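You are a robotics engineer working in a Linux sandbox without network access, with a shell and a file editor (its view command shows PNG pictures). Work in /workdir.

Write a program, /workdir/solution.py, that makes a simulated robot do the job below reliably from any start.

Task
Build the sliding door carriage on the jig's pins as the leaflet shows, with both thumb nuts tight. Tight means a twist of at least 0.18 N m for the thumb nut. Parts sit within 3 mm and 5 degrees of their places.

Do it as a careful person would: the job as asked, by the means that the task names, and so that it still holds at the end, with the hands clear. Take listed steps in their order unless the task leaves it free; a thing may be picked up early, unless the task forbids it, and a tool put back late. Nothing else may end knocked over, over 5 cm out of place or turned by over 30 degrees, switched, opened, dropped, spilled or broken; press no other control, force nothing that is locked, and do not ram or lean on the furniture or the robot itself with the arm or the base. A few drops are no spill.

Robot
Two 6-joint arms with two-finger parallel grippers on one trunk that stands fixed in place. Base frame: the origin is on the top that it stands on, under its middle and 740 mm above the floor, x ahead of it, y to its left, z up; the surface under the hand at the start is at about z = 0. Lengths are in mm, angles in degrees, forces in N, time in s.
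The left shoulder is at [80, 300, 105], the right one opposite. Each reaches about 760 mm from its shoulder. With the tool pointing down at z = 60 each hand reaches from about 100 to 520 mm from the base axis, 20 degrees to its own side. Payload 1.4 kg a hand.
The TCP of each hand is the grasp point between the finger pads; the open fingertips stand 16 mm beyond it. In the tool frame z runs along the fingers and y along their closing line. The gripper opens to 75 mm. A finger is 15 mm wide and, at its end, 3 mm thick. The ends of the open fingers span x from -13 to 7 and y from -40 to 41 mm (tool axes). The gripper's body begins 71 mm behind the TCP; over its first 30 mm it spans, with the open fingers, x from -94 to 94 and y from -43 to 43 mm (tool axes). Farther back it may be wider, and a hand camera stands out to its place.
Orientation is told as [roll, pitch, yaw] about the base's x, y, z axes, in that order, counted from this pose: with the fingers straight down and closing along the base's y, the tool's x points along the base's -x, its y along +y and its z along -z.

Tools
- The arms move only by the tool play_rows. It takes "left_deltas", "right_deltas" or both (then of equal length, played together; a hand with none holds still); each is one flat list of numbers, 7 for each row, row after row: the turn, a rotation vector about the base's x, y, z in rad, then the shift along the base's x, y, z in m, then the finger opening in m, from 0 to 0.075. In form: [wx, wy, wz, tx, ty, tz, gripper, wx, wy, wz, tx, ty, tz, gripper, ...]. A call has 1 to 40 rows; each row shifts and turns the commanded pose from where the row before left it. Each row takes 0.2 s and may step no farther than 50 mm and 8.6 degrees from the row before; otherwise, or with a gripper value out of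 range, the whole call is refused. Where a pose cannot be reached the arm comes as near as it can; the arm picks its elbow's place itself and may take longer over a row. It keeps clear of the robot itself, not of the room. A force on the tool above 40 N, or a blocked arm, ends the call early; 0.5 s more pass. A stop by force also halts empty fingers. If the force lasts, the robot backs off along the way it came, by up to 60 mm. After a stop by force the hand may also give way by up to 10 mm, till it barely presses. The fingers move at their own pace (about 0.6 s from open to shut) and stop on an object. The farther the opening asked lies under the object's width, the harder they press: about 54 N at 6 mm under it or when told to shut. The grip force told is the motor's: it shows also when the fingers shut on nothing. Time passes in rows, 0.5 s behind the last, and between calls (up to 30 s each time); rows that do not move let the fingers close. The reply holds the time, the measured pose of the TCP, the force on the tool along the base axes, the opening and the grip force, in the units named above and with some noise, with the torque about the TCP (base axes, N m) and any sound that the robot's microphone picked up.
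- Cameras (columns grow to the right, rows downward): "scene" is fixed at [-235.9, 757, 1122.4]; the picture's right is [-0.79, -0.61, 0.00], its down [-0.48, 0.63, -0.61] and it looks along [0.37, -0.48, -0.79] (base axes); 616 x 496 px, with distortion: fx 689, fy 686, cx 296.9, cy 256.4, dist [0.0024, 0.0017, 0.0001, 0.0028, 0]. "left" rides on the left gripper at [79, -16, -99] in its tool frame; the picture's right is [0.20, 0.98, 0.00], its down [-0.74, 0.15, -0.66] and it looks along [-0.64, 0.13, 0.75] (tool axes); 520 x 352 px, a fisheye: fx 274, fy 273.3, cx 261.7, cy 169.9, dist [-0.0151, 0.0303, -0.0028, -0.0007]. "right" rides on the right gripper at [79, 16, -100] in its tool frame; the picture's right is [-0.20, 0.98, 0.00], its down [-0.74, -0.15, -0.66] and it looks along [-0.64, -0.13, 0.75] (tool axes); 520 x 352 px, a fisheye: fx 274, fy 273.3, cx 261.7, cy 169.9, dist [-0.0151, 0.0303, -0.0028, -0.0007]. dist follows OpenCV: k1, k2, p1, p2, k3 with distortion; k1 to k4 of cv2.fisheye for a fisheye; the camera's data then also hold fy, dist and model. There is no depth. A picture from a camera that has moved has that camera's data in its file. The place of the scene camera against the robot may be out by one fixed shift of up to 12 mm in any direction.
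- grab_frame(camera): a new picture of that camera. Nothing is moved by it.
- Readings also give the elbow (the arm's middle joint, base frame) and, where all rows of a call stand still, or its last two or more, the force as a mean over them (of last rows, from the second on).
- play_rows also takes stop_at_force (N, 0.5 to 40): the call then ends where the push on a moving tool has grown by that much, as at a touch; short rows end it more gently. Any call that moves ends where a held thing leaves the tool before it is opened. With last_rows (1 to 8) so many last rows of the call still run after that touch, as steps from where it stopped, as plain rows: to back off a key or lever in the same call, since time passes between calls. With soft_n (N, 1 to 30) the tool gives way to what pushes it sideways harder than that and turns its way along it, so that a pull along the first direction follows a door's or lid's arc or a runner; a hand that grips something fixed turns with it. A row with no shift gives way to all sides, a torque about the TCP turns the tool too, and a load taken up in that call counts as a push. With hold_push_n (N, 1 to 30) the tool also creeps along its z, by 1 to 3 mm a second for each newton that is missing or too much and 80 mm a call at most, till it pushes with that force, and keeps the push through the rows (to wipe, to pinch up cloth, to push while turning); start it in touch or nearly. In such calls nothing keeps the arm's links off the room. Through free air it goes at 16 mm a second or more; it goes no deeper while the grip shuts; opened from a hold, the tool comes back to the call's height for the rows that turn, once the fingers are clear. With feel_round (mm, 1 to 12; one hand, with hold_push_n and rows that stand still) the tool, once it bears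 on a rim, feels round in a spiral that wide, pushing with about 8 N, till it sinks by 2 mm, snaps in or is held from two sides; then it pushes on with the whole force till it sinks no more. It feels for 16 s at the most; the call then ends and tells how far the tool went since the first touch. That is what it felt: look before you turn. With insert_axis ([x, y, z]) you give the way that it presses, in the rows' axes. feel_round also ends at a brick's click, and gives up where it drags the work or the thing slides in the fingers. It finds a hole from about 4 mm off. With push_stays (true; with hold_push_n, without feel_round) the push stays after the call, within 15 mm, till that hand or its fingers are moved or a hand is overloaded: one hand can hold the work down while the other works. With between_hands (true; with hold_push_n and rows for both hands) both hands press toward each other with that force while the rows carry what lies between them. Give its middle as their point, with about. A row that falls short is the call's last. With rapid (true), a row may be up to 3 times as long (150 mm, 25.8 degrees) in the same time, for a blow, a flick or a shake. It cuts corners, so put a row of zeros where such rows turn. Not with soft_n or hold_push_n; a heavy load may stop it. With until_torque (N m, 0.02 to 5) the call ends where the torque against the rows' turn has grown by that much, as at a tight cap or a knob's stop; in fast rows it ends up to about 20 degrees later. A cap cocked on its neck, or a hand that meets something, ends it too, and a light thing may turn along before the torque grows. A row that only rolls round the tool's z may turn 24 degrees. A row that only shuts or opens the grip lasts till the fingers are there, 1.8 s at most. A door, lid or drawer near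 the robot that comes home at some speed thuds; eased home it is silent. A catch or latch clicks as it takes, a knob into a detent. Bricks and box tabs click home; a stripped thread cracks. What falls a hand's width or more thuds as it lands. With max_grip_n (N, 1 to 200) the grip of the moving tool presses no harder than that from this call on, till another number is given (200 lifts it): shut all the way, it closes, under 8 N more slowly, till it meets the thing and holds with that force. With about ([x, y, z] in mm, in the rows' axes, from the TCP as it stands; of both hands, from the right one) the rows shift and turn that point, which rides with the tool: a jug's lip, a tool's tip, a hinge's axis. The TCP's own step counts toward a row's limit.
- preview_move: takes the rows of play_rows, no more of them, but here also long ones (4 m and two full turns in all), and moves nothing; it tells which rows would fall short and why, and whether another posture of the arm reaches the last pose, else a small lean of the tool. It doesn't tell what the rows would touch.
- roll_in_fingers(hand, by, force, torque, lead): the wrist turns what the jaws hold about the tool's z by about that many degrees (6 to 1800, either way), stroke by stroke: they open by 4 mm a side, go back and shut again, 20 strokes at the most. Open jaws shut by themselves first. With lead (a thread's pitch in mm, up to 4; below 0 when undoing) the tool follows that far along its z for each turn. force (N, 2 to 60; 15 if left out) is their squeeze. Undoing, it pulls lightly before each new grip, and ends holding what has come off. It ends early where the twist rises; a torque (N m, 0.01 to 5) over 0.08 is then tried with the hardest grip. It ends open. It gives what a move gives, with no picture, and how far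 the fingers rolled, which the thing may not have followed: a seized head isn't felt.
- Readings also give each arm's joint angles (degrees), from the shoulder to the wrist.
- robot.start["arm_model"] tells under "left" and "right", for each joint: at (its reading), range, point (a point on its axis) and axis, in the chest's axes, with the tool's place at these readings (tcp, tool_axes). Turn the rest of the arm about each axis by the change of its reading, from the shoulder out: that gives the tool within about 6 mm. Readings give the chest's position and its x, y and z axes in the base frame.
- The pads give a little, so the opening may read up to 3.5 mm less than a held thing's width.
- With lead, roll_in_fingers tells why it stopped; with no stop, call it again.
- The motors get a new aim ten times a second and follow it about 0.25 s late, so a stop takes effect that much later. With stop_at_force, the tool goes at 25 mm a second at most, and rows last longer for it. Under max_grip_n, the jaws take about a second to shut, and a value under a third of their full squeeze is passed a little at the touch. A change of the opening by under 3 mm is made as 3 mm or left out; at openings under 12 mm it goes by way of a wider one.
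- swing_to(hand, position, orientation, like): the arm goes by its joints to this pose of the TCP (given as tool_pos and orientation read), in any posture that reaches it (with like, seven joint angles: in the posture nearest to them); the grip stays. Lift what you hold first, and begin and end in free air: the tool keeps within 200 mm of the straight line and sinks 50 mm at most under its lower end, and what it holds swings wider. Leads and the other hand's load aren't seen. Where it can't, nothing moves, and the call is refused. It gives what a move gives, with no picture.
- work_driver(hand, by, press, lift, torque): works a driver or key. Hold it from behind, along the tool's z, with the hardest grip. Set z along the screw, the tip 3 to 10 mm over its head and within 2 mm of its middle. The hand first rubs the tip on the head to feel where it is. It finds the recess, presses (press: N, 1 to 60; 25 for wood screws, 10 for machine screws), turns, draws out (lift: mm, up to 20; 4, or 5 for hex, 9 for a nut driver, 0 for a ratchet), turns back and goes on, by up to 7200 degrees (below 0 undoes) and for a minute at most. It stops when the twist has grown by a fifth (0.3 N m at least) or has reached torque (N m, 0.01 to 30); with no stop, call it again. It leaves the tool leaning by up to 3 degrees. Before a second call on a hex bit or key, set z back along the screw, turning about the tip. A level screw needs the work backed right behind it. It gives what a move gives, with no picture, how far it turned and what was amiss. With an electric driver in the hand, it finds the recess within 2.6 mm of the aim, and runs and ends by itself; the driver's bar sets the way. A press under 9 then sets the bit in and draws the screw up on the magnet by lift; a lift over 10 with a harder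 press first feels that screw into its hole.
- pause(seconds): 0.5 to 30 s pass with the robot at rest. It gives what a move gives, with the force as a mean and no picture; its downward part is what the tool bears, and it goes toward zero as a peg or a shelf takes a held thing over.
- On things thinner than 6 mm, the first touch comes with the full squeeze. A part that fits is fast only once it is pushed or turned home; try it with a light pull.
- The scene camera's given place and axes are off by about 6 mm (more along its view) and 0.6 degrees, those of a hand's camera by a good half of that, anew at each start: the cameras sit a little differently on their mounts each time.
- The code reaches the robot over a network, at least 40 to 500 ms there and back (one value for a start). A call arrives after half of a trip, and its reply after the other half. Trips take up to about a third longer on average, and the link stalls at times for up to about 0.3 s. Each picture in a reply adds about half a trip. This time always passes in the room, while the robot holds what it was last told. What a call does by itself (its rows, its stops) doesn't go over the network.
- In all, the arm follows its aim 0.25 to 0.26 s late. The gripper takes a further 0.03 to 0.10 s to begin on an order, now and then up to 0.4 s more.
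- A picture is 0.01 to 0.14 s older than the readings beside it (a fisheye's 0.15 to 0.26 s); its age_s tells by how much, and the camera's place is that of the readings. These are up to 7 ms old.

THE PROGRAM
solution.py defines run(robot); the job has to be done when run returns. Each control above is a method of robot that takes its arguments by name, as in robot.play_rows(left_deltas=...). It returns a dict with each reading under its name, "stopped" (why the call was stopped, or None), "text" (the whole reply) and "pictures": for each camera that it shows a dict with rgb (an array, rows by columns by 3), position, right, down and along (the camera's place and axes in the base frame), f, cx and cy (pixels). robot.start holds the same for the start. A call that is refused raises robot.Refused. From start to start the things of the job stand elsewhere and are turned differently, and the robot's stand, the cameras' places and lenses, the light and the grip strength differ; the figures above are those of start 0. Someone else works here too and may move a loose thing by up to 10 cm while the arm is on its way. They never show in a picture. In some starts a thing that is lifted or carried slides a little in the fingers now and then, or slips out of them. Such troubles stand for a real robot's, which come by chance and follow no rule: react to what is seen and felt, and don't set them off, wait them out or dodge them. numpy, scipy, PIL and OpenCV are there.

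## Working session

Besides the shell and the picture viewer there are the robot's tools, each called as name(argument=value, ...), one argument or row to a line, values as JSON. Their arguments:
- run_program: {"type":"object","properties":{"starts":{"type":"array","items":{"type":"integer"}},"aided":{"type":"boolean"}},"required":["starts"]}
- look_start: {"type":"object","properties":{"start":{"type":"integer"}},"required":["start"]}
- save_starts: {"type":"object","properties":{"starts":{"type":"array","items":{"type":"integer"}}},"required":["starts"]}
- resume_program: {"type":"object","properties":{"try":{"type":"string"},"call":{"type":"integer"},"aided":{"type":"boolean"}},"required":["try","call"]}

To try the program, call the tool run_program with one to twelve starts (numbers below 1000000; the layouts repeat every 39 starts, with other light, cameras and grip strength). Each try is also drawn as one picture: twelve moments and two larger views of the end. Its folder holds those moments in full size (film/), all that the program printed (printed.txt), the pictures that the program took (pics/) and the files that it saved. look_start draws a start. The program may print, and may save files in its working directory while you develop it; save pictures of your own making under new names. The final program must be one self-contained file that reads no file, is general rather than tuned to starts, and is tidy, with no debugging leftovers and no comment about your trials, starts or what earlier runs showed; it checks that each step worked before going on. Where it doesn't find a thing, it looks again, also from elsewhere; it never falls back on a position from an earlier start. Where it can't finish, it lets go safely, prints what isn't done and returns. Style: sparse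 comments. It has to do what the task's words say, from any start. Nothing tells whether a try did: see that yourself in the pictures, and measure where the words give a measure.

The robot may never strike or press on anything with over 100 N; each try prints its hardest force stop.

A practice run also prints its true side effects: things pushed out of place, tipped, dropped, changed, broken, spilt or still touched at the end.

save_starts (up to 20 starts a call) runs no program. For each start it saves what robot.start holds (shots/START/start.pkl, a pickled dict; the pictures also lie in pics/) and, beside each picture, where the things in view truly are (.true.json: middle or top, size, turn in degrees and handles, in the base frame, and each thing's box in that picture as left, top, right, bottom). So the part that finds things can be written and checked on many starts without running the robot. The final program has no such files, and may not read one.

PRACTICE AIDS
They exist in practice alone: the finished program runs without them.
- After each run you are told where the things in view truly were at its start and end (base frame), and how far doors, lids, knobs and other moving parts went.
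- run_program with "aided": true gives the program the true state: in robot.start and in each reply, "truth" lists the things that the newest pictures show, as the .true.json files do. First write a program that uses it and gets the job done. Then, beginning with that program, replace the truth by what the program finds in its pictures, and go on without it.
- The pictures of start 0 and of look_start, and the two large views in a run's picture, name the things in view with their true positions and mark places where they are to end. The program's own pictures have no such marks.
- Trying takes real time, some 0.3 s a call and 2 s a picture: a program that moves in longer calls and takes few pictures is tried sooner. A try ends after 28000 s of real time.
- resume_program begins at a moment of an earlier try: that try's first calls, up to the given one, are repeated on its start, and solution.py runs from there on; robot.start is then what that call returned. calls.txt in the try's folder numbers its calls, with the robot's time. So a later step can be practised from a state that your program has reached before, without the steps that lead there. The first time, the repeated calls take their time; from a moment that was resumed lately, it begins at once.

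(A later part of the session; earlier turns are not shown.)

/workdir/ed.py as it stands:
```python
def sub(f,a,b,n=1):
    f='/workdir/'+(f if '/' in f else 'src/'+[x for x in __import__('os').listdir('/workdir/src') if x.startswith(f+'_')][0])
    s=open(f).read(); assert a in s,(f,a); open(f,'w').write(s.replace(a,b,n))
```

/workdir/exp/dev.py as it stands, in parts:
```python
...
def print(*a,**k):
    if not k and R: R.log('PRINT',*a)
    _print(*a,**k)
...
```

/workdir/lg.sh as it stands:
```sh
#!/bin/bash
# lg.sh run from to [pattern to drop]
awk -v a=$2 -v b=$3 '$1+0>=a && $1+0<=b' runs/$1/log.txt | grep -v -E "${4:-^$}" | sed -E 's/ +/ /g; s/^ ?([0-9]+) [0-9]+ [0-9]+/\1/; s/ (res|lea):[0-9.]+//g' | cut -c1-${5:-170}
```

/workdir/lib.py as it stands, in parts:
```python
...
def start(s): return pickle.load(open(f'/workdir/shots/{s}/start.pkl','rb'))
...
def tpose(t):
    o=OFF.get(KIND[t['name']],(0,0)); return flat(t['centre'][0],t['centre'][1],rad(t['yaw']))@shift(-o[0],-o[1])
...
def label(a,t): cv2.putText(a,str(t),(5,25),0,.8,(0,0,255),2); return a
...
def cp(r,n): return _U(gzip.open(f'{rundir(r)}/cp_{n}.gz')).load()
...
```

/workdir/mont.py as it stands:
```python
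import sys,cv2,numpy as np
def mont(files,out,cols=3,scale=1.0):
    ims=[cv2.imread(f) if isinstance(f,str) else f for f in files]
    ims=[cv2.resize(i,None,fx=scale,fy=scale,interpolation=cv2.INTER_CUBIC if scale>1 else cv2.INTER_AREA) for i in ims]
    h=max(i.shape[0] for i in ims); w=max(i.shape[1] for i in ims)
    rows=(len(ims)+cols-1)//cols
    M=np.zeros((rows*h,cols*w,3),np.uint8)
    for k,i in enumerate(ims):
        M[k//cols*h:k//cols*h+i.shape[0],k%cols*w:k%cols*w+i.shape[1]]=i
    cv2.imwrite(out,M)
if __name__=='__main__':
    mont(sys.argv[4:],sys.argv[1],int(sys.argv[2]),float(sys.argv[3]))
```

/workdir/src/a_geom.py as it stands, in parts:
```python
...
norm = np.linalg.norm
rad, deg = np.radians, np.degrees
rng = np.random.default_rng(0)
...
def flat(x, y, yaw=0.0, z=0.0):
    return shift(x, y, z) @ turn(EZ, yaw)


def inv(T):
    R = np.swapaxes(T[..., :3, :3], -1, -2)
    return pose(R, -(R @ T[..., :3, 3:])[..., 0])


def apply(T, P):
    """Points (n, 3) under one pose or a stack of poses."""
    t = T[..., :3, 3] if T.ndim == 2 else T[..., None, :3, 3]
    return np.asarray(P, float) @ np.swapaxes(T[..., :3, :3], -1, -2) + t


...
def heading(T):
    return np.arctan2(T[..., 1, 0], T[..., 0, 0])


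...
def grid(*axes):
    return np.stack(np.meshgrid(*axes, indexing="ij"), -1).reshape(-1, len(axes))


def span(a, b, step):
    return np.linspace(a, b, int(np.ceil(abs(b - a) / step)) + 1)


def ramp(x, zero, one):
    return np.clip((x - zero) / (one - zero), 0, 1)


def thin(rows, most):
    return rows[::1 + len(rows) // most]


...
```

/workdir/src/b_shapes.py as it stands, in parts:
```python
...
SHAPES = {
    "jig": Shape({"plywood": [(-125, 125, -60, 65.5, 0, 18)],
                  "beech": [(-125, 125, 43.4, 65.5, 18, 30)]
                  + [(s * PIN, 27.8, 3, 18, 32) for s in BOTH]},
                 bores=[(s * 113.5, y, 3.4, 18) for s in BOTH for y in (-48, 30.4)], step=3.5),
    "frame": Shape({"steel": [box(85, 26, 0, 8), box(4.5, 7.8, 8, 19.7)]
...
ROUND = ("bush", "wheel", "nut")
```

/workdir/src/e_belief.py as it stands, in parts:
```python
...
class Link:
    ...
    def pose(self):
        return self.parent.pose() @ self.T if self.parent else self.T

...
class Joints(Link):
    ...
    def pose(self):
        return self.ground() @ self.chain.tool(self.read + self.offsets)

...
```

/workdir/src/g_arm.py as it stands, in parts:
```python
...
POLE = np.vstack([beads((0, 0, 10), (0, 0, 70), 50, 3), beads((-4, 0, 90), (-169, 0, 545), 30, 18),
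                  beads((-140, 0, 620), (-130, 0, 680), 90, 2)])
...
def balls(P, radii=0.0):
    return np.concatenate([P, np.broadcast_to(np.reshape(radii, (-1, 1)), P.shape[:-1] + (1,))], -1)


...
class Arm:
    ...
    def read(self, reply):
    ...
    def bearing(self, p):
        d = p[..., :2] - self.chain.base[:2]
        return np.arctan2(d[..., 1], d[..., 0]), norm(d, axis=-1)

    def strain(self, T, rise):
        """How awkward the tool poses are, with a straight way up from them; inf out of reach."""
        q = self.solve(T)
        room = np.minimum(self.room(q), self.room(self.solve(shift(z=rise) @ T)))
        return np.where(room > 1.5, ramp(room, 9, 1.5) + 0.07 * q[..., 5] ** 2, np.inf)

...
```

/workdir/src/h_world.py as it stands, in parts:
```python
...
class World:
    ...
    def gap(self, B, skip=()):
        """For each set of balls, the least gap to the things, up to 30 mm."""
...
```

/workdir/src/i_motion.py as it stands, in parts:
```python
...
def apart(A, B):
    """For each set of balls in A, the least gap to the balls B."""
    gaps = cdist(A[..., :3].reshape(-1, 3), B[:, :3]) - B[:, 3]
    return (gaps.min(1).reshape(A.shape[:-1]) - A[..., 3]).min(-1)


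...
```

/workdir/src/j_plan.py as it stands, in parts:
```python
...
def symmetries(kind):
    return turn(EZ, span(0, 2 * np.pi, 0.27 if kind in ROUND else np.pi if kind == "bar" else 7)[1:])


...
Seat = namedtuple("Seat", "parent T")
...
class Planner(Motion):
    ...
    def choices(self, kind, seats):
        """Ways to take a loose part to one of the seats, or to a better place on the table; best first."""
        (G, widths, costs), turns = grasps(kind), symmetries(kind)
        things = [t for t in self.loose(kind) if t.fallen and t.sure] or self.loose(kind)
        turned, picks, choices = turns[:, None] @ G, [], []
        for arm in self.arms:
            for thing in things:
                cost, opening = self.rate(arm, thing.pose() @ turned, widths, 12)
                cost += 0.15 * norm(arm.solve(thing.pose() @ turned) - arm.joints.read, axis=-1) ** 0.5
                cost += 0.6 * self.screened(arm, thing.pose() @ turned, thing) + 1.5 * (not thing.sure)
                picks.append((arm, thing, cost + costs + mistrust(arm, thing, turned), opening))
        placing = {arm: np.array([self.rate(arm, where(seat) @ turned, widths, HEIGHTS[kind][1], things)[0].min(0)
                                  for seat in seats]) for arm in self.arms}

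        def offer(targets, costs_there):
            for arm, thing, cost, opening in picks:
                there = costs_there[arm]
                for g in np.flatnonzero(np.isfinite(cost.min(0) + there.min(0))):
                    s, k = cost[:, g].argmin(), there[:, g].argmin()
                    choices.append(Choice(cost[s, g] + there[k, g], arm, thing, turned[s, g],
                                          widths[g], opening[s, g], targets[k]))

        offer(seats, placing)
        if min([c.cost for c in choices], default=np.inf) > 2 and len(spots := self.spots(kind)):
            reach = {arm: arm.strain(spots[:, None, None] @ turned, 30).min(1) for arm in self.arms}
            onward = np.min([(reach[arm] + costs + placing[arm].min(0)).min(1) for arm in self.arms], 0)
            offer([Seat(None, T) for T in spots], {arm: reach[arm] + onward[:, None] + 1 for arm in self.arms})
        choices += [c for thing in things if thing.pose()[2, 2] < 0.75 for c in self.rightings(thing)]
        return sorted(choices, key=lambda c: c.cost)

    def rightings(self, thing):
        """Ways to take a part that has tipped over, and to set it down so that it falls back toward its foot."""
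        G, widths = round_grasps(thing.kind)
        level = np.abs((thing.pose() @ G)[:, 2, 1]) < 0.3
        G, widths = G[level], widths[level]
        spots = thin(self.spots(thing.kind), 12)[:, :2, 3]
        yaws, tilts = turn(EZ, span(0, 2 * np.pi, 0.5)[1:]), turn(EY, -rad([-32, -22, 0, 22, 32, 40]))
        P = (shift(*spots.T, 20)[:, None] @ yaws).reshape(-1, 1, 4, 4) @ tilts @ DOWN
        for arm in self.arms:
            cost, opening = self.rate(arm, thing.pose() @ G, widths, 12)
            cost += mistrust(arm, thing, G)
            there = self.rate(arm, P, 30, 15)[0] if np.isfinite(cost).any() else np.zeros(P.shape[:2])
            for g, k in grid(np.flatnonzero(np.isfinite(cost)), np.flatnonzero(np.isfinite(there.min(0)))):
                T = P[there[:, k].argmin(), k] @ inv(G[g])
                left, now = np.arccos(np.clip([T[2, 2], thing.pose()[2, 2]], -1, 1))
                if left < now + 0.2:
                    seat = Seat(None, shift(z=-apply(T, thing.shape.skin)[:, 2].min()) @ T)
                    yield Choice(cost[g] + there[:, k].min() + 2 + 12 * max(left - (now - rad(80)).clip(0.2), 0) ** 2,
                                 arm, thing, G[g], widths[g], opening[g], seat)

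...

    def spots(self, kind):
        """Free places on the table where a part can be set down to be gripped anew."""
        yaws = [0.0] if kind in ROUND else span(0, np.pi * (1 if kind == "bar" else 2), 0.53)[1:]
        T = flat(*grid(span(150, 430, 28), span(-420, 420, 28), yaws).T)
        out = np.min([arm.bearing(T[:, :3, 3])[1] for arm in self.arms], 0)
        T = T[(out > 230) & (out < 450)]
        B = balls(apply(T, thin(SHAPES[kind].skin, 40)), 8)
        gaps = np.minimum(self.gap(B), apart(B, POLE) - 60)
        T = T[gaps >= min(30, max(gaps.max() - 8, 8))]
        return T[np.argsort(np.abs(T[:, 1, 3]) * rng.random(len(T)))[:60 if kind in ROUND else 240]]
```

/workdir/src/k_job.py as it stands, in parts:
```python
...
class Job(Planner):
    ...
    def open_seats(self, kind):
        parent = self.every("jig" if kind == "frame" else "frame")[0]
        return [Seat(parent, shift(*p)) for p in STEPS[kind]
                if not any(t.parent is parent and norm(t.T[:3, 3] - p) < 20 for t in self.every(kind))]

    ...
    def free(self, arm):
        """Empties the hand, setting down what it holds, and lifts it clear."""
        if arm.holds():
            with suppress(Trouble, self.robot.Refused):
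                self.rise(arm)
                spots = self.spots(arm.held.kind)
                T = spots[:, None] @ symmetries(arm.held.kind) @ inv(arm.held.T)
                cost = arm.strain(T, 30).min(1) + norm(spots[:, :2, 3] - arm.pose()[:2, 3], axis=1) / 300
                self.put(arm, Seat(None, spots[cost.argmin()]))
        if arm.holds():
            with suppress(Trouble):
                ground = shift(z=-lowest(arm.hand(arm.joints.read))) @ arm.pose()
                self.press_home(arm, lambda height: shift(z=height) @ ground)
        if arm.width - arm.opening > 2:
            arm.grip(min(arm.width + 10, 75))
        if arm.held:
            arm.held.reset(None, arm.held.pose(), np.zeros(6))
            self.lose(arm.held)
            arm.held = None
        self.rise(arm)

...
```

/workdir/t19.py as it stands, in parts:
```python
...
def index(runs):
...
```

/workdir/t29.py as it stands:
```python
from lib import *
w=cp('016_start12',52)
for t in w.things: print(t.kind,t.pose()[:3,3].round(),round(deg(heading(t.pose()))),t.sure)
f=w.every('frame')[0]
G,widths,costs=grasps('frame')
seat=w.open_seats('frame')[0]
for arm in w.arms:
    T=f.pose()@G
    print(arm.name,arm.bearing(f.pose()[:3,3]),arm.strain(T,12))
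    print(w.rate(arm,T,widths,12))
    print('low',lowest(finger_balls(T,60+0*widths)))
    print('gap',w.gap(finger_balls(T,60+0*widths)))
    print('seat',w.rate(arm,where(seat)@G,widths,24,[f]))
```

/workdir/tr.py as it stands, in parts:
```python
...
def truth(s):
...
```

View /workdir/v/m.png

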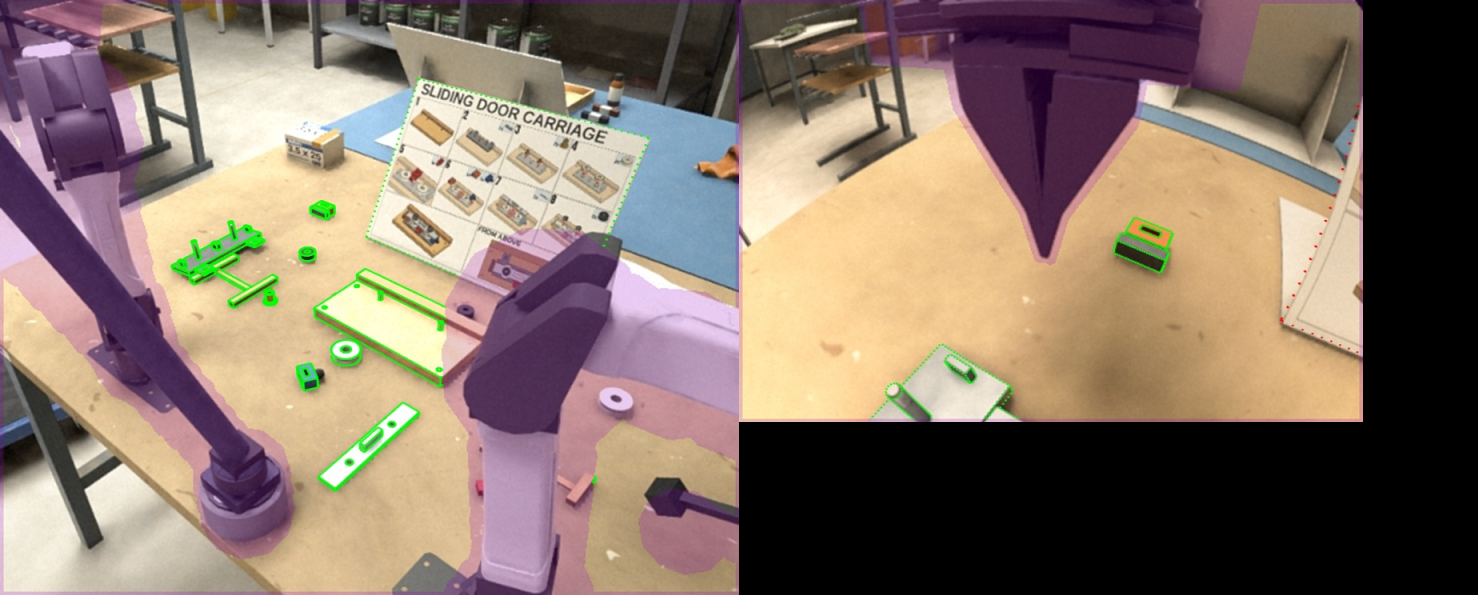

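```bash
cd /workdir; export OMP_NUM_THREADS=1 OPENBLAS_NUM_THREADS=1; cat >> t29.py <<'E'
s=w.spots('frame'); print(len(s)); print(np.c_[s[:20,:2,3],deg(heading(s[:20]))])
c=w.choices('frame',[seat]); print(len(c))
E
python3 t29.py | tail -24; cat runs/016_start12/printed.txt | head -30; ./lg.sh 016_start12 52 600 'look' | head -60
```

```text
gap [2.26 2.21 2.16 2.09 2.02 1.96 1.92 1.87 1.84 1.81 2.25 2.21 2.16 2.09 2.03 1.97 1.92 1.88 1.84 1.81]
seat (array([ inf,  inf,  inf,  inf,  inf,  inf,  inf,  inf,  inf,  inf,  inf,  inf,  inf, 0.8 , 0.04, 0.04, 0.04, 0.04, 0.04, 0.48]), array([ 0.,  0.,  0.,  0.,  0.,  0.,  0.,  0.,  0.,  0.,  0.,  0.,  0., 68., 68., 68., 68., 68., 68., 68.]))
172
[[ 262. -420.   -0.]
 [ 430. -420.  -30.]
 [ 374. -392.   60.]
 [ 402. -420.  150.]
 [ 262. -420.  120.]
 [ 374. -280.   90.]
 [ 290. -420.  -90.]
 [ 402. -420.   90.]
 [ 290. -420.   60.]
 [ 262. -420.   90.]
 [ 430. -420. -150.]
 [ 318. -364. -150.]
 [ 346. -420.  180.]
 [ 430. -392. -120.]
 [ 402. -420.  -90.]
 [ 402. -420.  -30.]
 [ 430. -392.   30.]
 [ 318. -392. -120.]
 [ 346. -420.  -90.]
 [ 346. -392.  180.]]
0
Mishap while fitting the frame: it is not found within reach
Mishap while fitting the frame: it is not found within reach
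Mishap while fitting the frame: it is not found within reach
Mishap while fitting the frame: it is not found within reach
Mishap while fitting the frame: it is not found within reach
Mishap while fitting the frame: it is not found within reach
Mishap while fitting the frame: it is not found within reach
Mishap while fitting the frame: it is not found within reach
Stopped (too many mishaps). Not done: fitting the frame, fitting the bush, fitting the wheel, fitting the block, fitting the wiper, fitting the buffer, fitting the bar, fitting the nut, tightening the nuts.
52 plant block [ 231. -215. 0.] -133 
52 CHECKPOINT frame
52 plan frame none
52 forget frame [342. 468. 4.] 0
52 PRINT Mishap while fitting the frame: it is not found within reach
97 STOP preview_move None ["left hand would fall short: row 17, 18, 19, 20 (row 17: the arm would meet the robot's body; short by 16.0 mm and 13.0 degrees; another postur
104 STOP preview_move None ["left hand would fall short: row 8 (row 8: the arm would meet the robot's body; short by 59.0 mm and 20.0 degrees; another posture of the arm 
133 STOP preview_move None ["left hand would fall short: row 18, 19, 20 (row 18: the arm would meet the robot's body; short by 10.0 mm and 15.0 degrees; another posture o
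169 plan frame none
169 PRINT Mishap while fitting the frame: it is not found within reach
180 plant frame [347. 474. 0.] -180 
180 plan frame none
180 forget frame [347. 474. 0.] 0
180 PRINT Mishap while fitting the frame: it is not found within reach
223 STOP preview_move None ["left hand would fall short: row 6, 7, 8, 9 (row 6: the arm would meet the robot's body; short by 8.0 mm and 2.0 degrees; no clear posture rea
224 STOP preview_move None ["left hand would fall short: row 16, 17, 18 (row 16: the arm would meet the robot's body; short by 5.0 mm and 7.0 degrees; no clear posture re
225 STOP preview_move None ["left hand would fall short: row 17, 18 (row 17: the arm would meet the robot's body; short by 8.0 mm and 13.0 degrees; no clear posture reach
226 STOP preview_move None ["left hand would fall short: row 18, 19 (row 18: the arm would meet the robot's body; short by 9.0 mm and 13.0 degrees; no clear posture reach
227 STOP preview_move None ["left hand would fall short: row 18, 19 (row 18: the arm would meet the robot's body; short by 8.0 mm and 4.0 degrees; no clear posture reache
229 STOP play_rows None ["left hand out of reach, approached as far as the arm can: row 7 (row 7: the arm would meet the robot's body; short by 4.0 mm and 4.0 degrees)"]
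230 STOP preview_move None ["left hand would fall short: row 2, 3, 4, 5, 6, 7, 8, 9, 10, 11, 12, 13, 14, 15 (row 2: the arm would meet the robot's body; short by 4.0 mm a
231 STOP preview_move None ["left hand would fall short: row 18, 19, 20 (row 18: the arm would meet the robot's body; short by 4.0 mm and 8.0 degrees; no clear posture re
232 STOP preview_move None ["left hand would fall short: row 18, 19, 20 (row 18: the arm would meet the robot's body; short by 1.0 mm and 10.0 degrees; no clear posture r
233 STOP preview_move None ["left hand would fall short: row 16, 17, 18 (row 16: the arm would meet the robot's body; short by 0.0 mm and 5.0 degrees; no clear posture re
234 STOP preview_move None ["left hand would fall short: row 11, 12, 13, 14 (row 11: the arm would meet the robot's body; short by 4.0 mm and 4.0 degrees; no clear postur
235 STOP preview_move None ["left hand would fall short: row 15 (row 15: the arm would meet the robot's body; short by 4.0 mm and 9.0 degrees; no clear posture reaches th
236 STOP preview_move None ["left hand would fall short: row 17 (row 17: the arm would meet the robot's body; short by 3.0 mm and 8.0 degrees; no clear posture reaches th
237 STOP preview_move None ["left hand would fall short: row 2, 3, 4, 5, 6, 7, 8, 9, 10, 11, 12, 13, 14, 15, 16, 17, 18 (row 2: the arm would meet the robot's body; short
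276 STOP preview_move None ["left hand would fall short: row 6, 7, 8, 9, 10, 11, 12, 13, 14 (row 6: the arm would meet the robot's body; short by 11.0 mm and 8.0 degrees;
280 STOP preview_move None ["left hand would fall short: row 2, 3, 4, 5, 6, 7, 8, 9, 10, 11 (row 2: the arm would meet the robot's body; short by 13.0 mm and 3.0 degrees;
281 STOP preview_move None ["left hand would fall short: row 3, 4, 5, 6, 7, 8, 9, 10, 11, 12 (row 3: the arm would meet the robot's body; short by 21.0 mm and 6.0 degrees
304 plan frame none
304 PRINT Mishap while fitting the frame: it is not found within reach
305 plant frame [347. 474. 0.] -180 
305 plan frame none
305 forget frame [347. 474. 0.] 0
305 PRINT Mishap while fitting the frame: it is not found within reach
344 STOP preview_move None ["left hand would fall short: row 16, 17 (row 16: the arm would meet the robot's body; short by 11.0 mm and 12.0 degrees; no clear posture reac
345 STOP preview_move None ["left hand would fall short: row 19, 20 (row 19: the arm would meet the robot's body; short by 2.0 mm and 3.0 degrees; no clear posture reache
346 STOP preview_move None ["left hand would fall short: row 18, 19 (row 18: the arm would meet the robot's body; short by 9.0 mm and 13.0 degrees; no clear posture reach
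347 STOP preview_move None ["left hand would fall short: row 17, 18 (row 17: the arm would meet the robot's body; short by 8.0 mm and 12.0 degrees; no clear posture reach
348 STOP preview_move None ["left hand would fall short: row 12 (row 12: the arm would meet the robot's body; short by 17.0 mm and 0.0 degrees; no clear posture reaches t
349 STOP preview_move None ["left hand would fall short: row 17 (row 17: the arm would meet the robot's body; short by 5.0 mm and 5.0 degrees; no clear posture reaches th
350 STOP preview_move None ["left hand would fall short: row 16, 17 (row 16: the arm would meet the robot's body; short by 21.0 mm and 14.0 degrees; no clear posture reac
403 STOP preview_move None ["left hand would fall short: row 6, 7, 8, 9, 10, 11, 12, 13, 14 (row 6: the arm would meet the robot's body; short by 11.0 mm and 8.0 degrees;
411 STOP preview_move None ["left hand would fall short: row 18, 19 (row 18: the arm would meet the robot's body; short by 13.0 mm and 18.0 degrees; no clear posture reac
412 STOP preview_move None ["left hand would fall short: row 18, 19, 20 (row 18: the arm would meet the robot's body; short by 4.0 mm and 9.0 degrees; no clear posture re
418 plan frame none
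418 PRINT Mishap while fitting the frame: it is not found within reach
424 plant frame [347. 474. 0.] 180 
424 plan frame none
424 forget frame [347. 474. 0.] 0
424 PRINT Mishap while fitting the frame: it is not found within reach
487 STOP preview_move None ["left hand would fall short: row 9, 10 (row 9: the arm would meet the robot's body; short by 6.0 mm and 2.0 degrees; no clear posture reaches 
488 STOP preview_move None ["left hand would fall short: row 19 (row 19: the arm would meet the robot's body; short by 8.0 mm and 4.0 degrees; no clear posture reaches th
490 STOP play_rows None ["left hand out of reach, approached as far as the arm can: row 8 (row 8: the arm would meet the robot's body; short by 3.0 mm and 3.0 degrees)"]
491 STOP preview_move None ["left hand would fall short: row 2, 3, 4, 5, 6 (row 2: the arm would meet the robot's body; short by 8.0 mm and 3.0 degrees; another posture o
492 STOP preview_move None ["left hand would fall short: row 1, 2, 3, 4, 5, 6, 7, 8, 9, 10, 11, 12, 13, 14, 15, 16, 17, 18, 19 (row 1: the arm would meet the robot's body
496 STOP preview_move None ["left hand would fall short: row 2, 3, 4, 5 (row 2: the arm would meet the robot's body; short by 55.0 mm and 10.0 degrees; another posture of
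524 plan frame none
```

```bash
cd /workdir; grep -l choices t*.py; for f in $(grep -l choices t*.py | grep -v t29); do echo "== $f"; cat $f; done | head -90; cat tr.py
```

```text
t15.py
t27.py
t28.py
t29.py
== t15.py
from lib import *
J=pickle.load(open('jigs.pkl','rb'))
SE={'frame':[None],'bush':[(-43,8),(43,8)],'wheel':[(-43,11),(43,11)],'block':[(0,8)],'wiper':[(-77,8)],'buffer':[(77,8)],'bar':[(0,27)],'nut':[(-43,32),(43,32)]}
def setup(s,C=Planner):
    w=C(Fake(s))
    for t in truth(s):
        if t['name'] in KIND:
            k=KIND[t['name']]
            if k=='leaflet': w.add(k,LEANING,np.zeros(6),Link(w.belief,None,tpose(t),np.zeros(6))); lf=tpose(t)
            else: w.add(k,shift(z=max(0,t['centre'][2]-SHAPES[k].centre[2]) if k in('frame','bar') else 0)@tpose(t),np.zeros(6))
    j=J[s] if s not in(11,13,30,34) else flat(*apply(lf,[0,-160,0])[:2],-np.pi/2)
    jig=w.add('jig',flat(*j[:2,3],heading(j)),np.zeros(6)); w.add('rests',np.eye(4),np.zeros(6),jig)
    return w,jig
if __name__=='__main__':
  for s in map(int,sys.argv[1:]):
    w,jig=setup(s); out=[]; t0=time.time(); fr=None
    for kind,L in SE.items():
        seats=[Seat(jig,shift(0,-11.2,18))] if kind=='frame' else [Seat(fr,shift(x,0,z)) for x,z in L]; n=0
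        while seats and n<6:
            n+=1
            c=w.choices(kind,seats) if w.loose(kind) else []
            if not c:
                out.append('!!'+kind.upper()); 
                if not w.loose(kind): break
                th=w.loose(kind)[0]; se=seats[0]
            else:
                c=c[0]; th,se=c.thing,c.seat
                if c.cost>1.5 or not se.parent: out.append('%s%s %s t%.0f c%.1f'%('' if se.parent else 'relay ',kind,c.arm.name[0],deg(lean(c.grasp)),c.cost))
            th.reset(se.parent,se.T,np.zeros(6)); seats=[x for x in seats if x is not se]
            if kind=='frame': fr=th
    print(s,'%.0fs'%(time.time()-t0),'; '.join(out),flush=True)
== t27.py
from lib import *
import tracemalloc,resource
print('base',rss())
def m(name,f):
    tracemalloc.start(); t=time.time(); r=f(); print(name,'peak %.0f MB'%(tracemalloc.get_traced_memory()[1]/1e6),'rss %.0f max %.0f'%(rss(),resource.getrusage(0).ru_maxrss/1024),'%.1fs'%(time.time()-t)); tracemalloc.stop(); return r
f=Fake(3); w=m('init',lambda:Job(f))
m('look',lambda:w.look(data=f.start['pictures']['scene']))
w,arm,d=load('015_start3',24)
m('look2',lambda:w.look(data=d))
w=cp('015_start4',63)
m('choices',lambda:w.choices('frame',w.open_seats('frame')))
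m('spots',lambda:w.spots('frame'))
m('choices',lambda:w.choices('wheel',w.open_seats('wheel')))
m('choices',lambda:w.choices('bar',w.open_seats('bar')))
w=cp('015_start0',[int(f.split('_')[-1][:-3]) for f in sorted(glob.glob('runs/015_start0/cp_*'),key=os.path.getmtime)][-1])
m('strokes',lambda:w.strokes(w.every('nut')[0]))
== t28.py
from lib import *
w=cp('015_start0',[int(f.split('_')[-1][:-3]) for f in sorted(glob.glob('runs/015_start0/cp_*'),key=os.path.getmtime)][1])
w.fallen={}
for t in w.things: t.fallen=False
for kind in TIPPED:
    t=w.loose(kind)[-1]; T0=t.T.copy()
    for r,p in TIPPED[kind]:
        line='%s %d %d:'%(kind,r,p); t0=time.time()
        for yaw in (0,1.2,2.5,4,5.2):
            T=flat(T0[0,3]*.3+220,T0[1,3],yaw)@turn(EY,rad(p))@turn(EX,rad(r)); t.T=shift(z=-apply(T,t.shape.skin)[:,2].min())@T; t.fallen=True
            c=w.choices(kind,w.open_seats(kind))
            line+=' | none' if not c else ' | %.1f pick %.0f left %.0f'%(c[0].cost,deg(lean(t.T@c[0].grasp)),deg(np.arccos(c[0].seat.T[2,2].clip(-1,1))))
        print(line,'%.0fs'%(time.time()-t0),flush=True)
    t.T=T0; t.fallen=False
import json,glob,pickle
def truth(s):
    out=[]
    for f in sorted(glob.glob(f'/workdir/shots/{s}/pics/*.true.json')):
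        d=json.load(open(f)); d=d['things'] if isinstance(d,dict) and 'things' in d else d
        for t in d:
            if not any(o['name']==t['name'] and o['centre']==t['centre'] for o in out): out.append(t)
    try:
        for l in pickle.load(open(f'/workdir/runs/006_start{s}/log.pkl','rb')):
            for t in l['truth'] or []:
                if not any(o['name']==t['name'] and abs(o['centre'][0]-t['centre'][0])+abs(o['centre'][1]-t['centre'][1])<5 for o in out): out.append(t)
    except FileNotFoundError: pass
    return out
```

```bash
cd /workdir; export OMP_NUM_THREADS=1 OPENBLAS_NUM_THREADS=1; cat > e1.py <<'E'
from ed import sub
sub('j','''        if min([c.cost for c in choices], default=np.inf) > 2 and len(spots := self.spots(kind)):
            reach = {arm: arm.strain(spots[:, None, None] @ turned, 30).min(1) for arm in self.arms}
            onward = np.min([(reach[arm] + costs + placing[arm].min(0)).min(1) for arm in self.arms], 0)
            offer([Seat(None, T) for T in spots], {arm: reach[arm] + onward[:, None] + 1 for arm in self.arms})
''','''        if things and min([c.cost for c in choices], default=np.inf) > 2:
            spots, cramp = self.spots(kind, things if len(things) == 1 else [])
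            reach = {arm: arm.strain(spots[:, None, None] @ turned, 30).min(1) for arm in self.arms}
            onward = np.min([(reach[arm] + costs + placing[arm].min(0)).min(1) for arm in self.arms], 0)
            extra = 1 + cramp + np.minimum(onward, 12)
            offer([Seat(None, T) for T in spots], {arm: reach[arm] + extra[:, None] for arm in self.arms})
''')
sub('j','''        spots = thin(self.spots(thing.kind), 12)[:, :2, 3]
''','''        spots = self.spots(thing.kind, most=12)[0][:, :2, 3]
''')
s=open('src/j_plan.py').read()
i=s.index('    def spots(self')
s=s[:i]+'''    def spots(self, kind, skip=(), most=None):
        """Free places on the table where a part can be set down to be gripped anew, and how cramped they are."""
        yaws = [0.0] if kind in ROUND else span(0, np.pi * (1 if kind == "bar" else 2), 0.53)[1:]
        T = flat(*grid(span(150, 490, 28), span(-480, 480, 28), yaws).T)
        out = np.min([arm.bearing(T[:, :3, 3])[1] for arm in self.arms], 0)
        T = T[(out > 215) & (out < 460)]
        B = balls(apply(T, thin(SHAPES[kind].skin, 40)), 8)
        gaps = np.minimum(self.gap(B, skip), apart(B, POLE) - 60)
        order = np.argsort((np.abs(T[:, 1, 3]) + 150) * rng.random(len(T)) / ramp(gaps, 8, 30).clip(1e-4) ** 2)
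        order = order[:most or (70 if kind in ROUND else 300)]
        return T[order], 3 * ramp(gaps[order], 30, 8) ** 2 + 100 * (gaps[order] < 8)
'''
open('src/j_plan.py','w').write(s)
sub('k','''                spots = self.spots(arm.held.kind)
                T = spots[:, None] @ symmetries(arm.held.kind) @ inv(arm.held.T)
                cost = arm.strain(T, 30).min(1) + norm(spots[:, :2, 3] - arm.pose()[:2, 3], axis=1) / 300
''','''                spots, cost = self.spots(arm.held.kind, [arm.held])
                T = spots[:, None] @ symmetries(arm.held.kind) @ inv(arm.held.T)
                cost += arm.strain(T, 30).min(1) + norm(spots[:, :2, 3] - arm.pose()[:2, 3], axis=1) / 300
''')
E
python3 e1.py; cat > t29.py <<'E'
from lib import *
w=cp('016_start12',52)
for k in range(3):
    t=time.time(); c=w.choices('frame',w.open_seats('frame'))[0]; print(c.cost,c.arm.name,c.seat.T[:2,3],deg(heading(c.seat.T)),time.time()-t)
E
python3 t29.py; (python3 t15.py $(seq 0 19) > a.txt & python3 t15.py $(seq 20 38) > b.txt; wait); cat a.txt b.txt
```

```text
1.8201100407396307 left [463.85 480.  ] 89.99999999999999 0.27970409393310547
1.7874386578675532 left [411.54 480.  ] 119.99999999999999 0.22862839698791504
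1.7907386013231945 left [437.69 480.  ] -60.00000000000005 0.2556314468383789
0 5s frame l t0 c1.8; bush r t8 c1.7; bush l t40 c3.7; wheel l t0 c1.6; wheel l t16 c2.0; relay block r t16 c3.4; block l t0 c2.2; wiper l t0 c1.8; buffer r t0 c1.7; bar r t8 c1.9; nut l t0 c1.6; nut r t0 c1.7
1 6s relay frame l t0 c2.9; frame r t0 c1.8; bush l t8 c1.8; bush r t23 c2.3; wheel r t0 c1.7; wheel l t8 c1.7; relay block r t0 c3.2; block r t0 c2.1; relay wiper l t12 c3.3; wiper l t8 c1.8; buffer r t0 c2.0; bar r t0 c1.9; nut r t0 c1.7; nut l t0 c2.1
2 5s frame l t0 c1.8; bush l t0 c1.6; bush l t0 c2.6; wheel l t0 c1.6; wheel l t23 c2.5; block l t0 c2.1; wiper l t0 c1.9; buffer l t23 c2.5; bar l t0 c2.0; nut l t0 c1.6; nut l t8 c2.3
3 6s relay frame r t8 c3.0; frame l t0 c1.9; bush l t0 c1.6; bush r t8 c1.7; wheel l t0 c1.6; wheel r t8 c1.7; block r t16 c2.6; wiper l t0 c1.7; buffer l t23 c2.5; bar l t16 c2.1; nut l t0 c1.7; nut l t0 c1.9
4 6s frame r t12 c2.3; bush r t8 c2.5; bush r t8 c2.8; wheel r t0 c1.7; relay wheel l t0 c2.9; wheel r t0 c1.7; block r t0 c2.1; wiper l t8 c2.1; buffer r t0 c1.7; bar r t16 c2.0; nut r t0 c1.7; nut r t8 c2.2
5 6s relay frame l t0 c3.1; frame l t8 c2.0; bush r t0 c1.7; bush l t8 c1.7; wheel r t0 c1.6; wheel l t8 c1.7; block r t0 c2.0; wiper l t0 c1.9; buffer r t0 c2.0; bar r t0 c1.8; nut l t0 c1.8; nut r t0 c1.8
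6 5s frame r t8 c1.9; bush l t0 c1.7; bush r t0 c1.9; wheel r t8 c1.7; wheel l t0 c1.7; block r t8 c2.1; wiper l t0 c1.7; buffer r t0 c1.7; bar l t8 c1.8; nut r t0 c1.8; relay nut r t0 c2.7; nut l t0 c1.7
7 5s frame l t0 c1.7; bush l t8 c1.7; bush l t16 c2.0; wheel l t0 c1.6; wheel r t8 c1.7; block r t16 c2.5; wiper l t8 c1.8; buffer r t8 c1.9; bar l t0 c1.8; nut l t0 c1.6; nut l t0 c1.7
8 7s frame l t0 c1.8; bush l t0 c1.7; bush r t23 c2.3; wheel l t0 c1.6; wheel l t0 c1.7; relay block r t0 c3.0; block l t0 c2.0; wiper l t0 c1.9; buffer r t0 c1.9; bar r t16 c2.2; nut l t0 c1.6; relay nut r t0 c2.6; nut l t0 c1.7
9 6s frame l t0 c1.8; bush l t0 c1.7; bush l t8 c1.7; wheel l t0 c1.6; wheel r t8 c1.7; block r t16 c3.0; wiper l t0 c1.9; buffer l t8 c1.8; bar l t16 c2.1; nut l t0 c1.7; nut r t0 c2.0
10 4s frame l t0 c1.8; bush l t0 c1.6; bush r t8 c1.9; wheel l t0 c1.6; wheel r t8 c1.8; block r t16 c2.4; wiper l t0 c1.8; buffer r t8 c1.8; bar l t0 c1.7; nut l t16 c5.8; !!NUT
11 6s frame r t8 c1.8; bush l t8 c1.8; !!BUSH; wheel r t8 c1.7; wheel l t8 c1.9; block r t16 c3.3; relay wiper l t24 c4.5; wiper l t0 c1.8; buffer r t0 c1.7; bar r t8 c2.0; nut r t0 c1.7; nut l t0 c1.8
12 7s !!FRAME; bush l t0 c1.6; bush r t16 c2.0; wheel l t0 c1.7; wheel r t16 c2.0; relay block r t0 c3.2; block l t0 c2.0; wiper l t23 c2.4; buffer l t8 c1.8; bar l t0 c1.8; nut l t0 c1.6; nut l t16 c4.9
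13 7s frame l t0 c2.0; bush l t8 c1.8; relay bush r t0 c2.7; bush l t0 c1.7; wheel r t23 c2.3; !!WHEEL; relay block r t0 c3.2; block l t8 c2.3; wiper l t0 c1.7; relay buffer r t0 c2.9; buffer l t8 c1.9; bar l t8 c1.9; nut l t0 c1.7; nut l t8 c2.9
14 6s frame r t0 c1.9; bush r t0 c1.7; bush r t0 c1.7; wheel r t0 c1.6; wheel l t16 c2.0; block r t12 c2.7; wiper l t0 c2.2; buffer r t35 c5.1; bar r t0 c1.6; nut r t0 c1.6; nut l t0 c2.5
15 6s relay frame l t0 c3.1; frame r t0 c1.8; bush r t8 c1.8; !!BUSH; wheel r t0 c1.7; wheel l t8 c1.8; block r t0 c2.0; wiper l t0 c1.7; buffer r t0 c1.9; bar r t8 c1.8; nut r t0 c1.6; nut l t0 c1.9
16 5s frame r t0 c1.9; bush r t0 c1.6; relay bush l t0 c2.6; bush r t0 c1.7; wheel r t23 c2.3; wheel r t29 c2.8; block r t0 c2.1; relay wiper l t0 c3.0; wiper r t0 c1.8; buffer r t0 c1.9; bar r t0 c1.8; nut r t0 c1.7; nut r t0 c2.8
17 6s frame l t0 c1.8; bush l t8 c1.8; bush l t0 c1.8; wheel l t0 c1.6; relay wheel r t0 c2.6; wheel l t0 c1.7; block l t23 c2.7; wiper l t8 c2.0; buffer l t0 c1.9; bar l t8 c1.9; nut l t0 c1.7; relay nut r t0 c2.7; nut l t0 c1.7
18 6s frame l t16 c3.3; bush l t0 c1.7; bush l t0 c1.7; wheel l t0 c1.7; relay wheel r t0 c2.6; wheel l t0 c1.7; block l t23 c2.7; wiper l t0 c1.9; buffer l t0 c2.0; bar l t0 c1.9; nut l t0 c1.7; nut l t0 c1.7
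19 5s frame l t0 c2.1; bush l t0 c1.6; bush l t8 c1.7; wheel l t0 c1.7; wheel l t16 c2.0; block l t8 c2.2; wiper l t12 c2.4; buffer l t8 c1.9; bar l t0 c2.0; nut l t0 c1.6; nut l t0 c1.7
20 7s relay frame l t0 c3.1; frame l t8 c2.0; bush r t0 c1.7; bush l t8 c1.7; wheel r t0 c1.6; wheel l t8 c1.7; block r t0 c2.0; relay wiper l t0 c2.8; wiper r t8 c1.9; relay buffer r t0 c3.2; buffer r t0 c1.8; bar r t23 c3.0; nut r t0 c1.7; nut l t0 c1.7
21 6s frame r t0 c1.7; bush r t0 c1.6; bush l t8 c1.7; wheel r t0 c1.7; wheel l t16 c1.9; block r t0 c2.9; relay wiper l t8 c3.1; wiper r t8 c1.9; buffer r t0 c1.7; bar r t8 c1.8; nut r t0 c1.7; nut r t0 c1.8
22 7s relay frame l t12 c3.4; frame l t8 c1.9; bush r t0 c1.7; !!BUSH; wheel r t0 c1.7; wheel r t8 c1.8; block r t8 c3.0; relay wiper l t8 c3.1; wiper l t0 c1.9; buffer r t12 c2.3; bar r t8 c1.9; nut r t0 c1.6; nut l t0 c2.1
23 5s relay frame l t0 c3.0; frame r t0 c1.7; bush r t0 c1.6; bush l t8 c1.7; wheel r t0 c1.6; wheel l t8 c1.7; block r t0 c2.1; wiper l t0 c1.7; buffer l t23 c3.4; bar r t8 c1.9; nut r t0 c1.6; nut l t0 c2.0
24 5s frame r t0 c1.8; bush r t0 c1.7; bush r t0 c1.8; wheel r t0 c1.7; wheel l t23 c2.3; block r t0 c2.8; wiper r t16 c5.7; buffer r t0 c1.9; bar r t0 c2.3; nut r t0 c2.3; nut r t0 c2.6
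25 6s frame l t16 c2.0; bush l t0 c1.7; bush l t35 c3.2; wheel l t0 c1.7; wheel r t35 c3.2; block l t8 c2.4; wiper l t29 c2.9; relay buffer r t0 c2.7; buffer l t8 c1.8; bar r t23 c2.4; nut l t0 c1.7; nut l t0 c1.7
26 6s frame l t0 c1.8; bush r t0 c1.6; bush l t8 c1.7; wheel r t0 c1.7; wheel l t0 c1.8; block r t0 c2.0; wiper l t0 c1.7; buffer r t0 c1.7; bar r t0 c1.8; nut r t0 c1.6; nut l t0 c2.0
27 6s frame l t0 c1.8; bush l t0 c1.7; bush l t16 c2.0; wheel l t0 c1.6; wheel r t8 c1.7; block l t16 c2.6; relay wiper r t35 c4.4; wiper l t0 c1.8; relay buffer r t0 c2.9; buffer l t8 c1.8; bar r t16 c2.5; nut l t0 c1.7; nut r t0 c1.8
28 6s frame l t8 c2.1; bush l t0 c1.7; bush l t16 c2.0; wheel l t0 c1.6; wheel l t0 c1.7; block l t0 c2.3; relay wiper l t0 c3.4; wiper l t0 c1.8; buffer r t16 c2.4; bar l t0 c1.9; nut l t0 c1.7; nut l t0 c1.7
29 6s frame l t0 c1.8; bush l t0 c1.7; bush l t8 c2.0; wheel l t0 c1.6; wheel l t0 c1.7; block l t23 c2.7; wiper l t0 c1.8; buffer r t16 c2.1; bar l t0 c1.8; nut l t0 c1.7; nut l t0 c2.2
30 6s frame l t0 c2.5; bush l t0 c1.7; bush r t0 c1.9; wheel r t8 c1.7; wheel l t23 c3.8; block r t8 c3.0; wiper l t0 c1.9; buffer r t0 c1.9; bar l t16 c2.0; nut l t0 c1.7; nut l t0 c3.0
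31 6s frame l t0 c1.9; bush l t0 c1.6; bush r t16 c2.0; wheel l t0 c1.6; wheel r t16 c1.9; relay block r t0 c3.1; block l t0 c2.0; wiper l t0 c1.9; relay buffer r t0 c2.9; buffer l t8 c1.9; bar r t23 c2.6; nut l t0 c1.6; nut r t0 c2.4
32 7s relay frame l t12 c3.4; frame l t0 c1.9; bush l t0 c1.6; bush r t8 c1.8; wheel l t0 c1.7; wheel l t8 c1.8; block r t8 c3.1; relay wiper l t23 c3.7; wiper l t0 c2.0; buffer r t0 c1.9; bar r t8 c2.5; nut l t0 c1.7; nut r t0 c1.7
33 7s frame l t0 c2.7; bush r t0 c1.6; bush l t0 c1.7; wheel l t0 c1.7; wheel r t0 c1.7; block r t0 c2.0; wiper l t29 c3.1; buffer r t0 c1.7; bar r t0 c1.7; nut r t0 c1.6; nut l t0 c1.7Traceback (most recent call last):
  File "/workdir/t15.py", line 16, in <module>
    w,jig=setup(s); out=[]; t0=time.time(); fr=None
          ~~~~~^^^
  File "/workdir/t15.py", line 11, in setup
    j=J[s] if s not in(11,13,30,34) else flat(*apply(lf,[0,-160,0])[:2],-np.pi/2)
                                                     ^^
UnboundLocalError: cannot access local variable 'lf' where it is not associated with a value
```

```bash
cd /workdir; export OMP_NUM_THREADS=1 OPENBLAS_NUM_THREADS=1; python3 - <<'E'
from lib import *
from collections import Counter
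print(Counter(t['name'] for s in range(39) for t in truth(s)))
L=[]
for s in range(39):
    l=[t for t in truth(s) if t['name']=='leaflet']
    if l: T=tpose(l[0]); L.append((s,*T[:2,3].round(),round(deg(heading(T)))))
print([tuple(int(v) for v in l) for l in L])
out=[]
for s in range(39):
    out.append(label(np.array(start(s)['pictures']['scene']['rgb'])[...,::-1].copy(),s))
mont(out[:20],'v/m.png',5,.62); mont(out[20:],'v/m2.png',5,.62)
E
```

```text
Counter({'axle bush': 78, 'grooved door wheel': 78, 'thumb nut': 77, 'carriage frame': 39, 'anti-jump block': 39, 'end buffer': 39, 'track wiper': 39, 'cover bar': 39, 'leaflet': 38, 'taped screw carton': 17})
[(0, 525, 17, -90), (1, 553, -79, -84), (2, 569, 167, -78), (3, 533, 74, -76), (4, 512, -91, -89), (5, 564, -31, -90), (6, 492, 77, -95), (7, 559, 19, -94), (8, 467, -10, -95), (9, 538, 119, -110), (10, 552, -4, -86), (11, 564, 8, -85), (12, 560, 79, -89), (13, 569, 78, -100), (14, 511, -44, -90), (15, 551, -105, -92), (16, 560, -165, -94), (17, 578, 145, -85), (18, 574, 234, -100), (19, 576, 237, -86), (20, 535, 49, -84), (21, 550, -91, -86), (22, 561, -114, -79), (23, 542, -37, -91), (24, 528, -101, -86), (25, 419, 262, 1), (26, 521, 59, -95), (27, 570, 149, -102), (28, 575, 190, -87), (29, 557, 196, -92), (30, 550, 24, -88), (31, 546, 127, -87), (32, 504, 104, -95), (33, 519, -26, -88), (35, 544, -104, -93), (36, 544, 157, -81), (37, 534, 312, -89), (38, 449, -268, -177)]
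```

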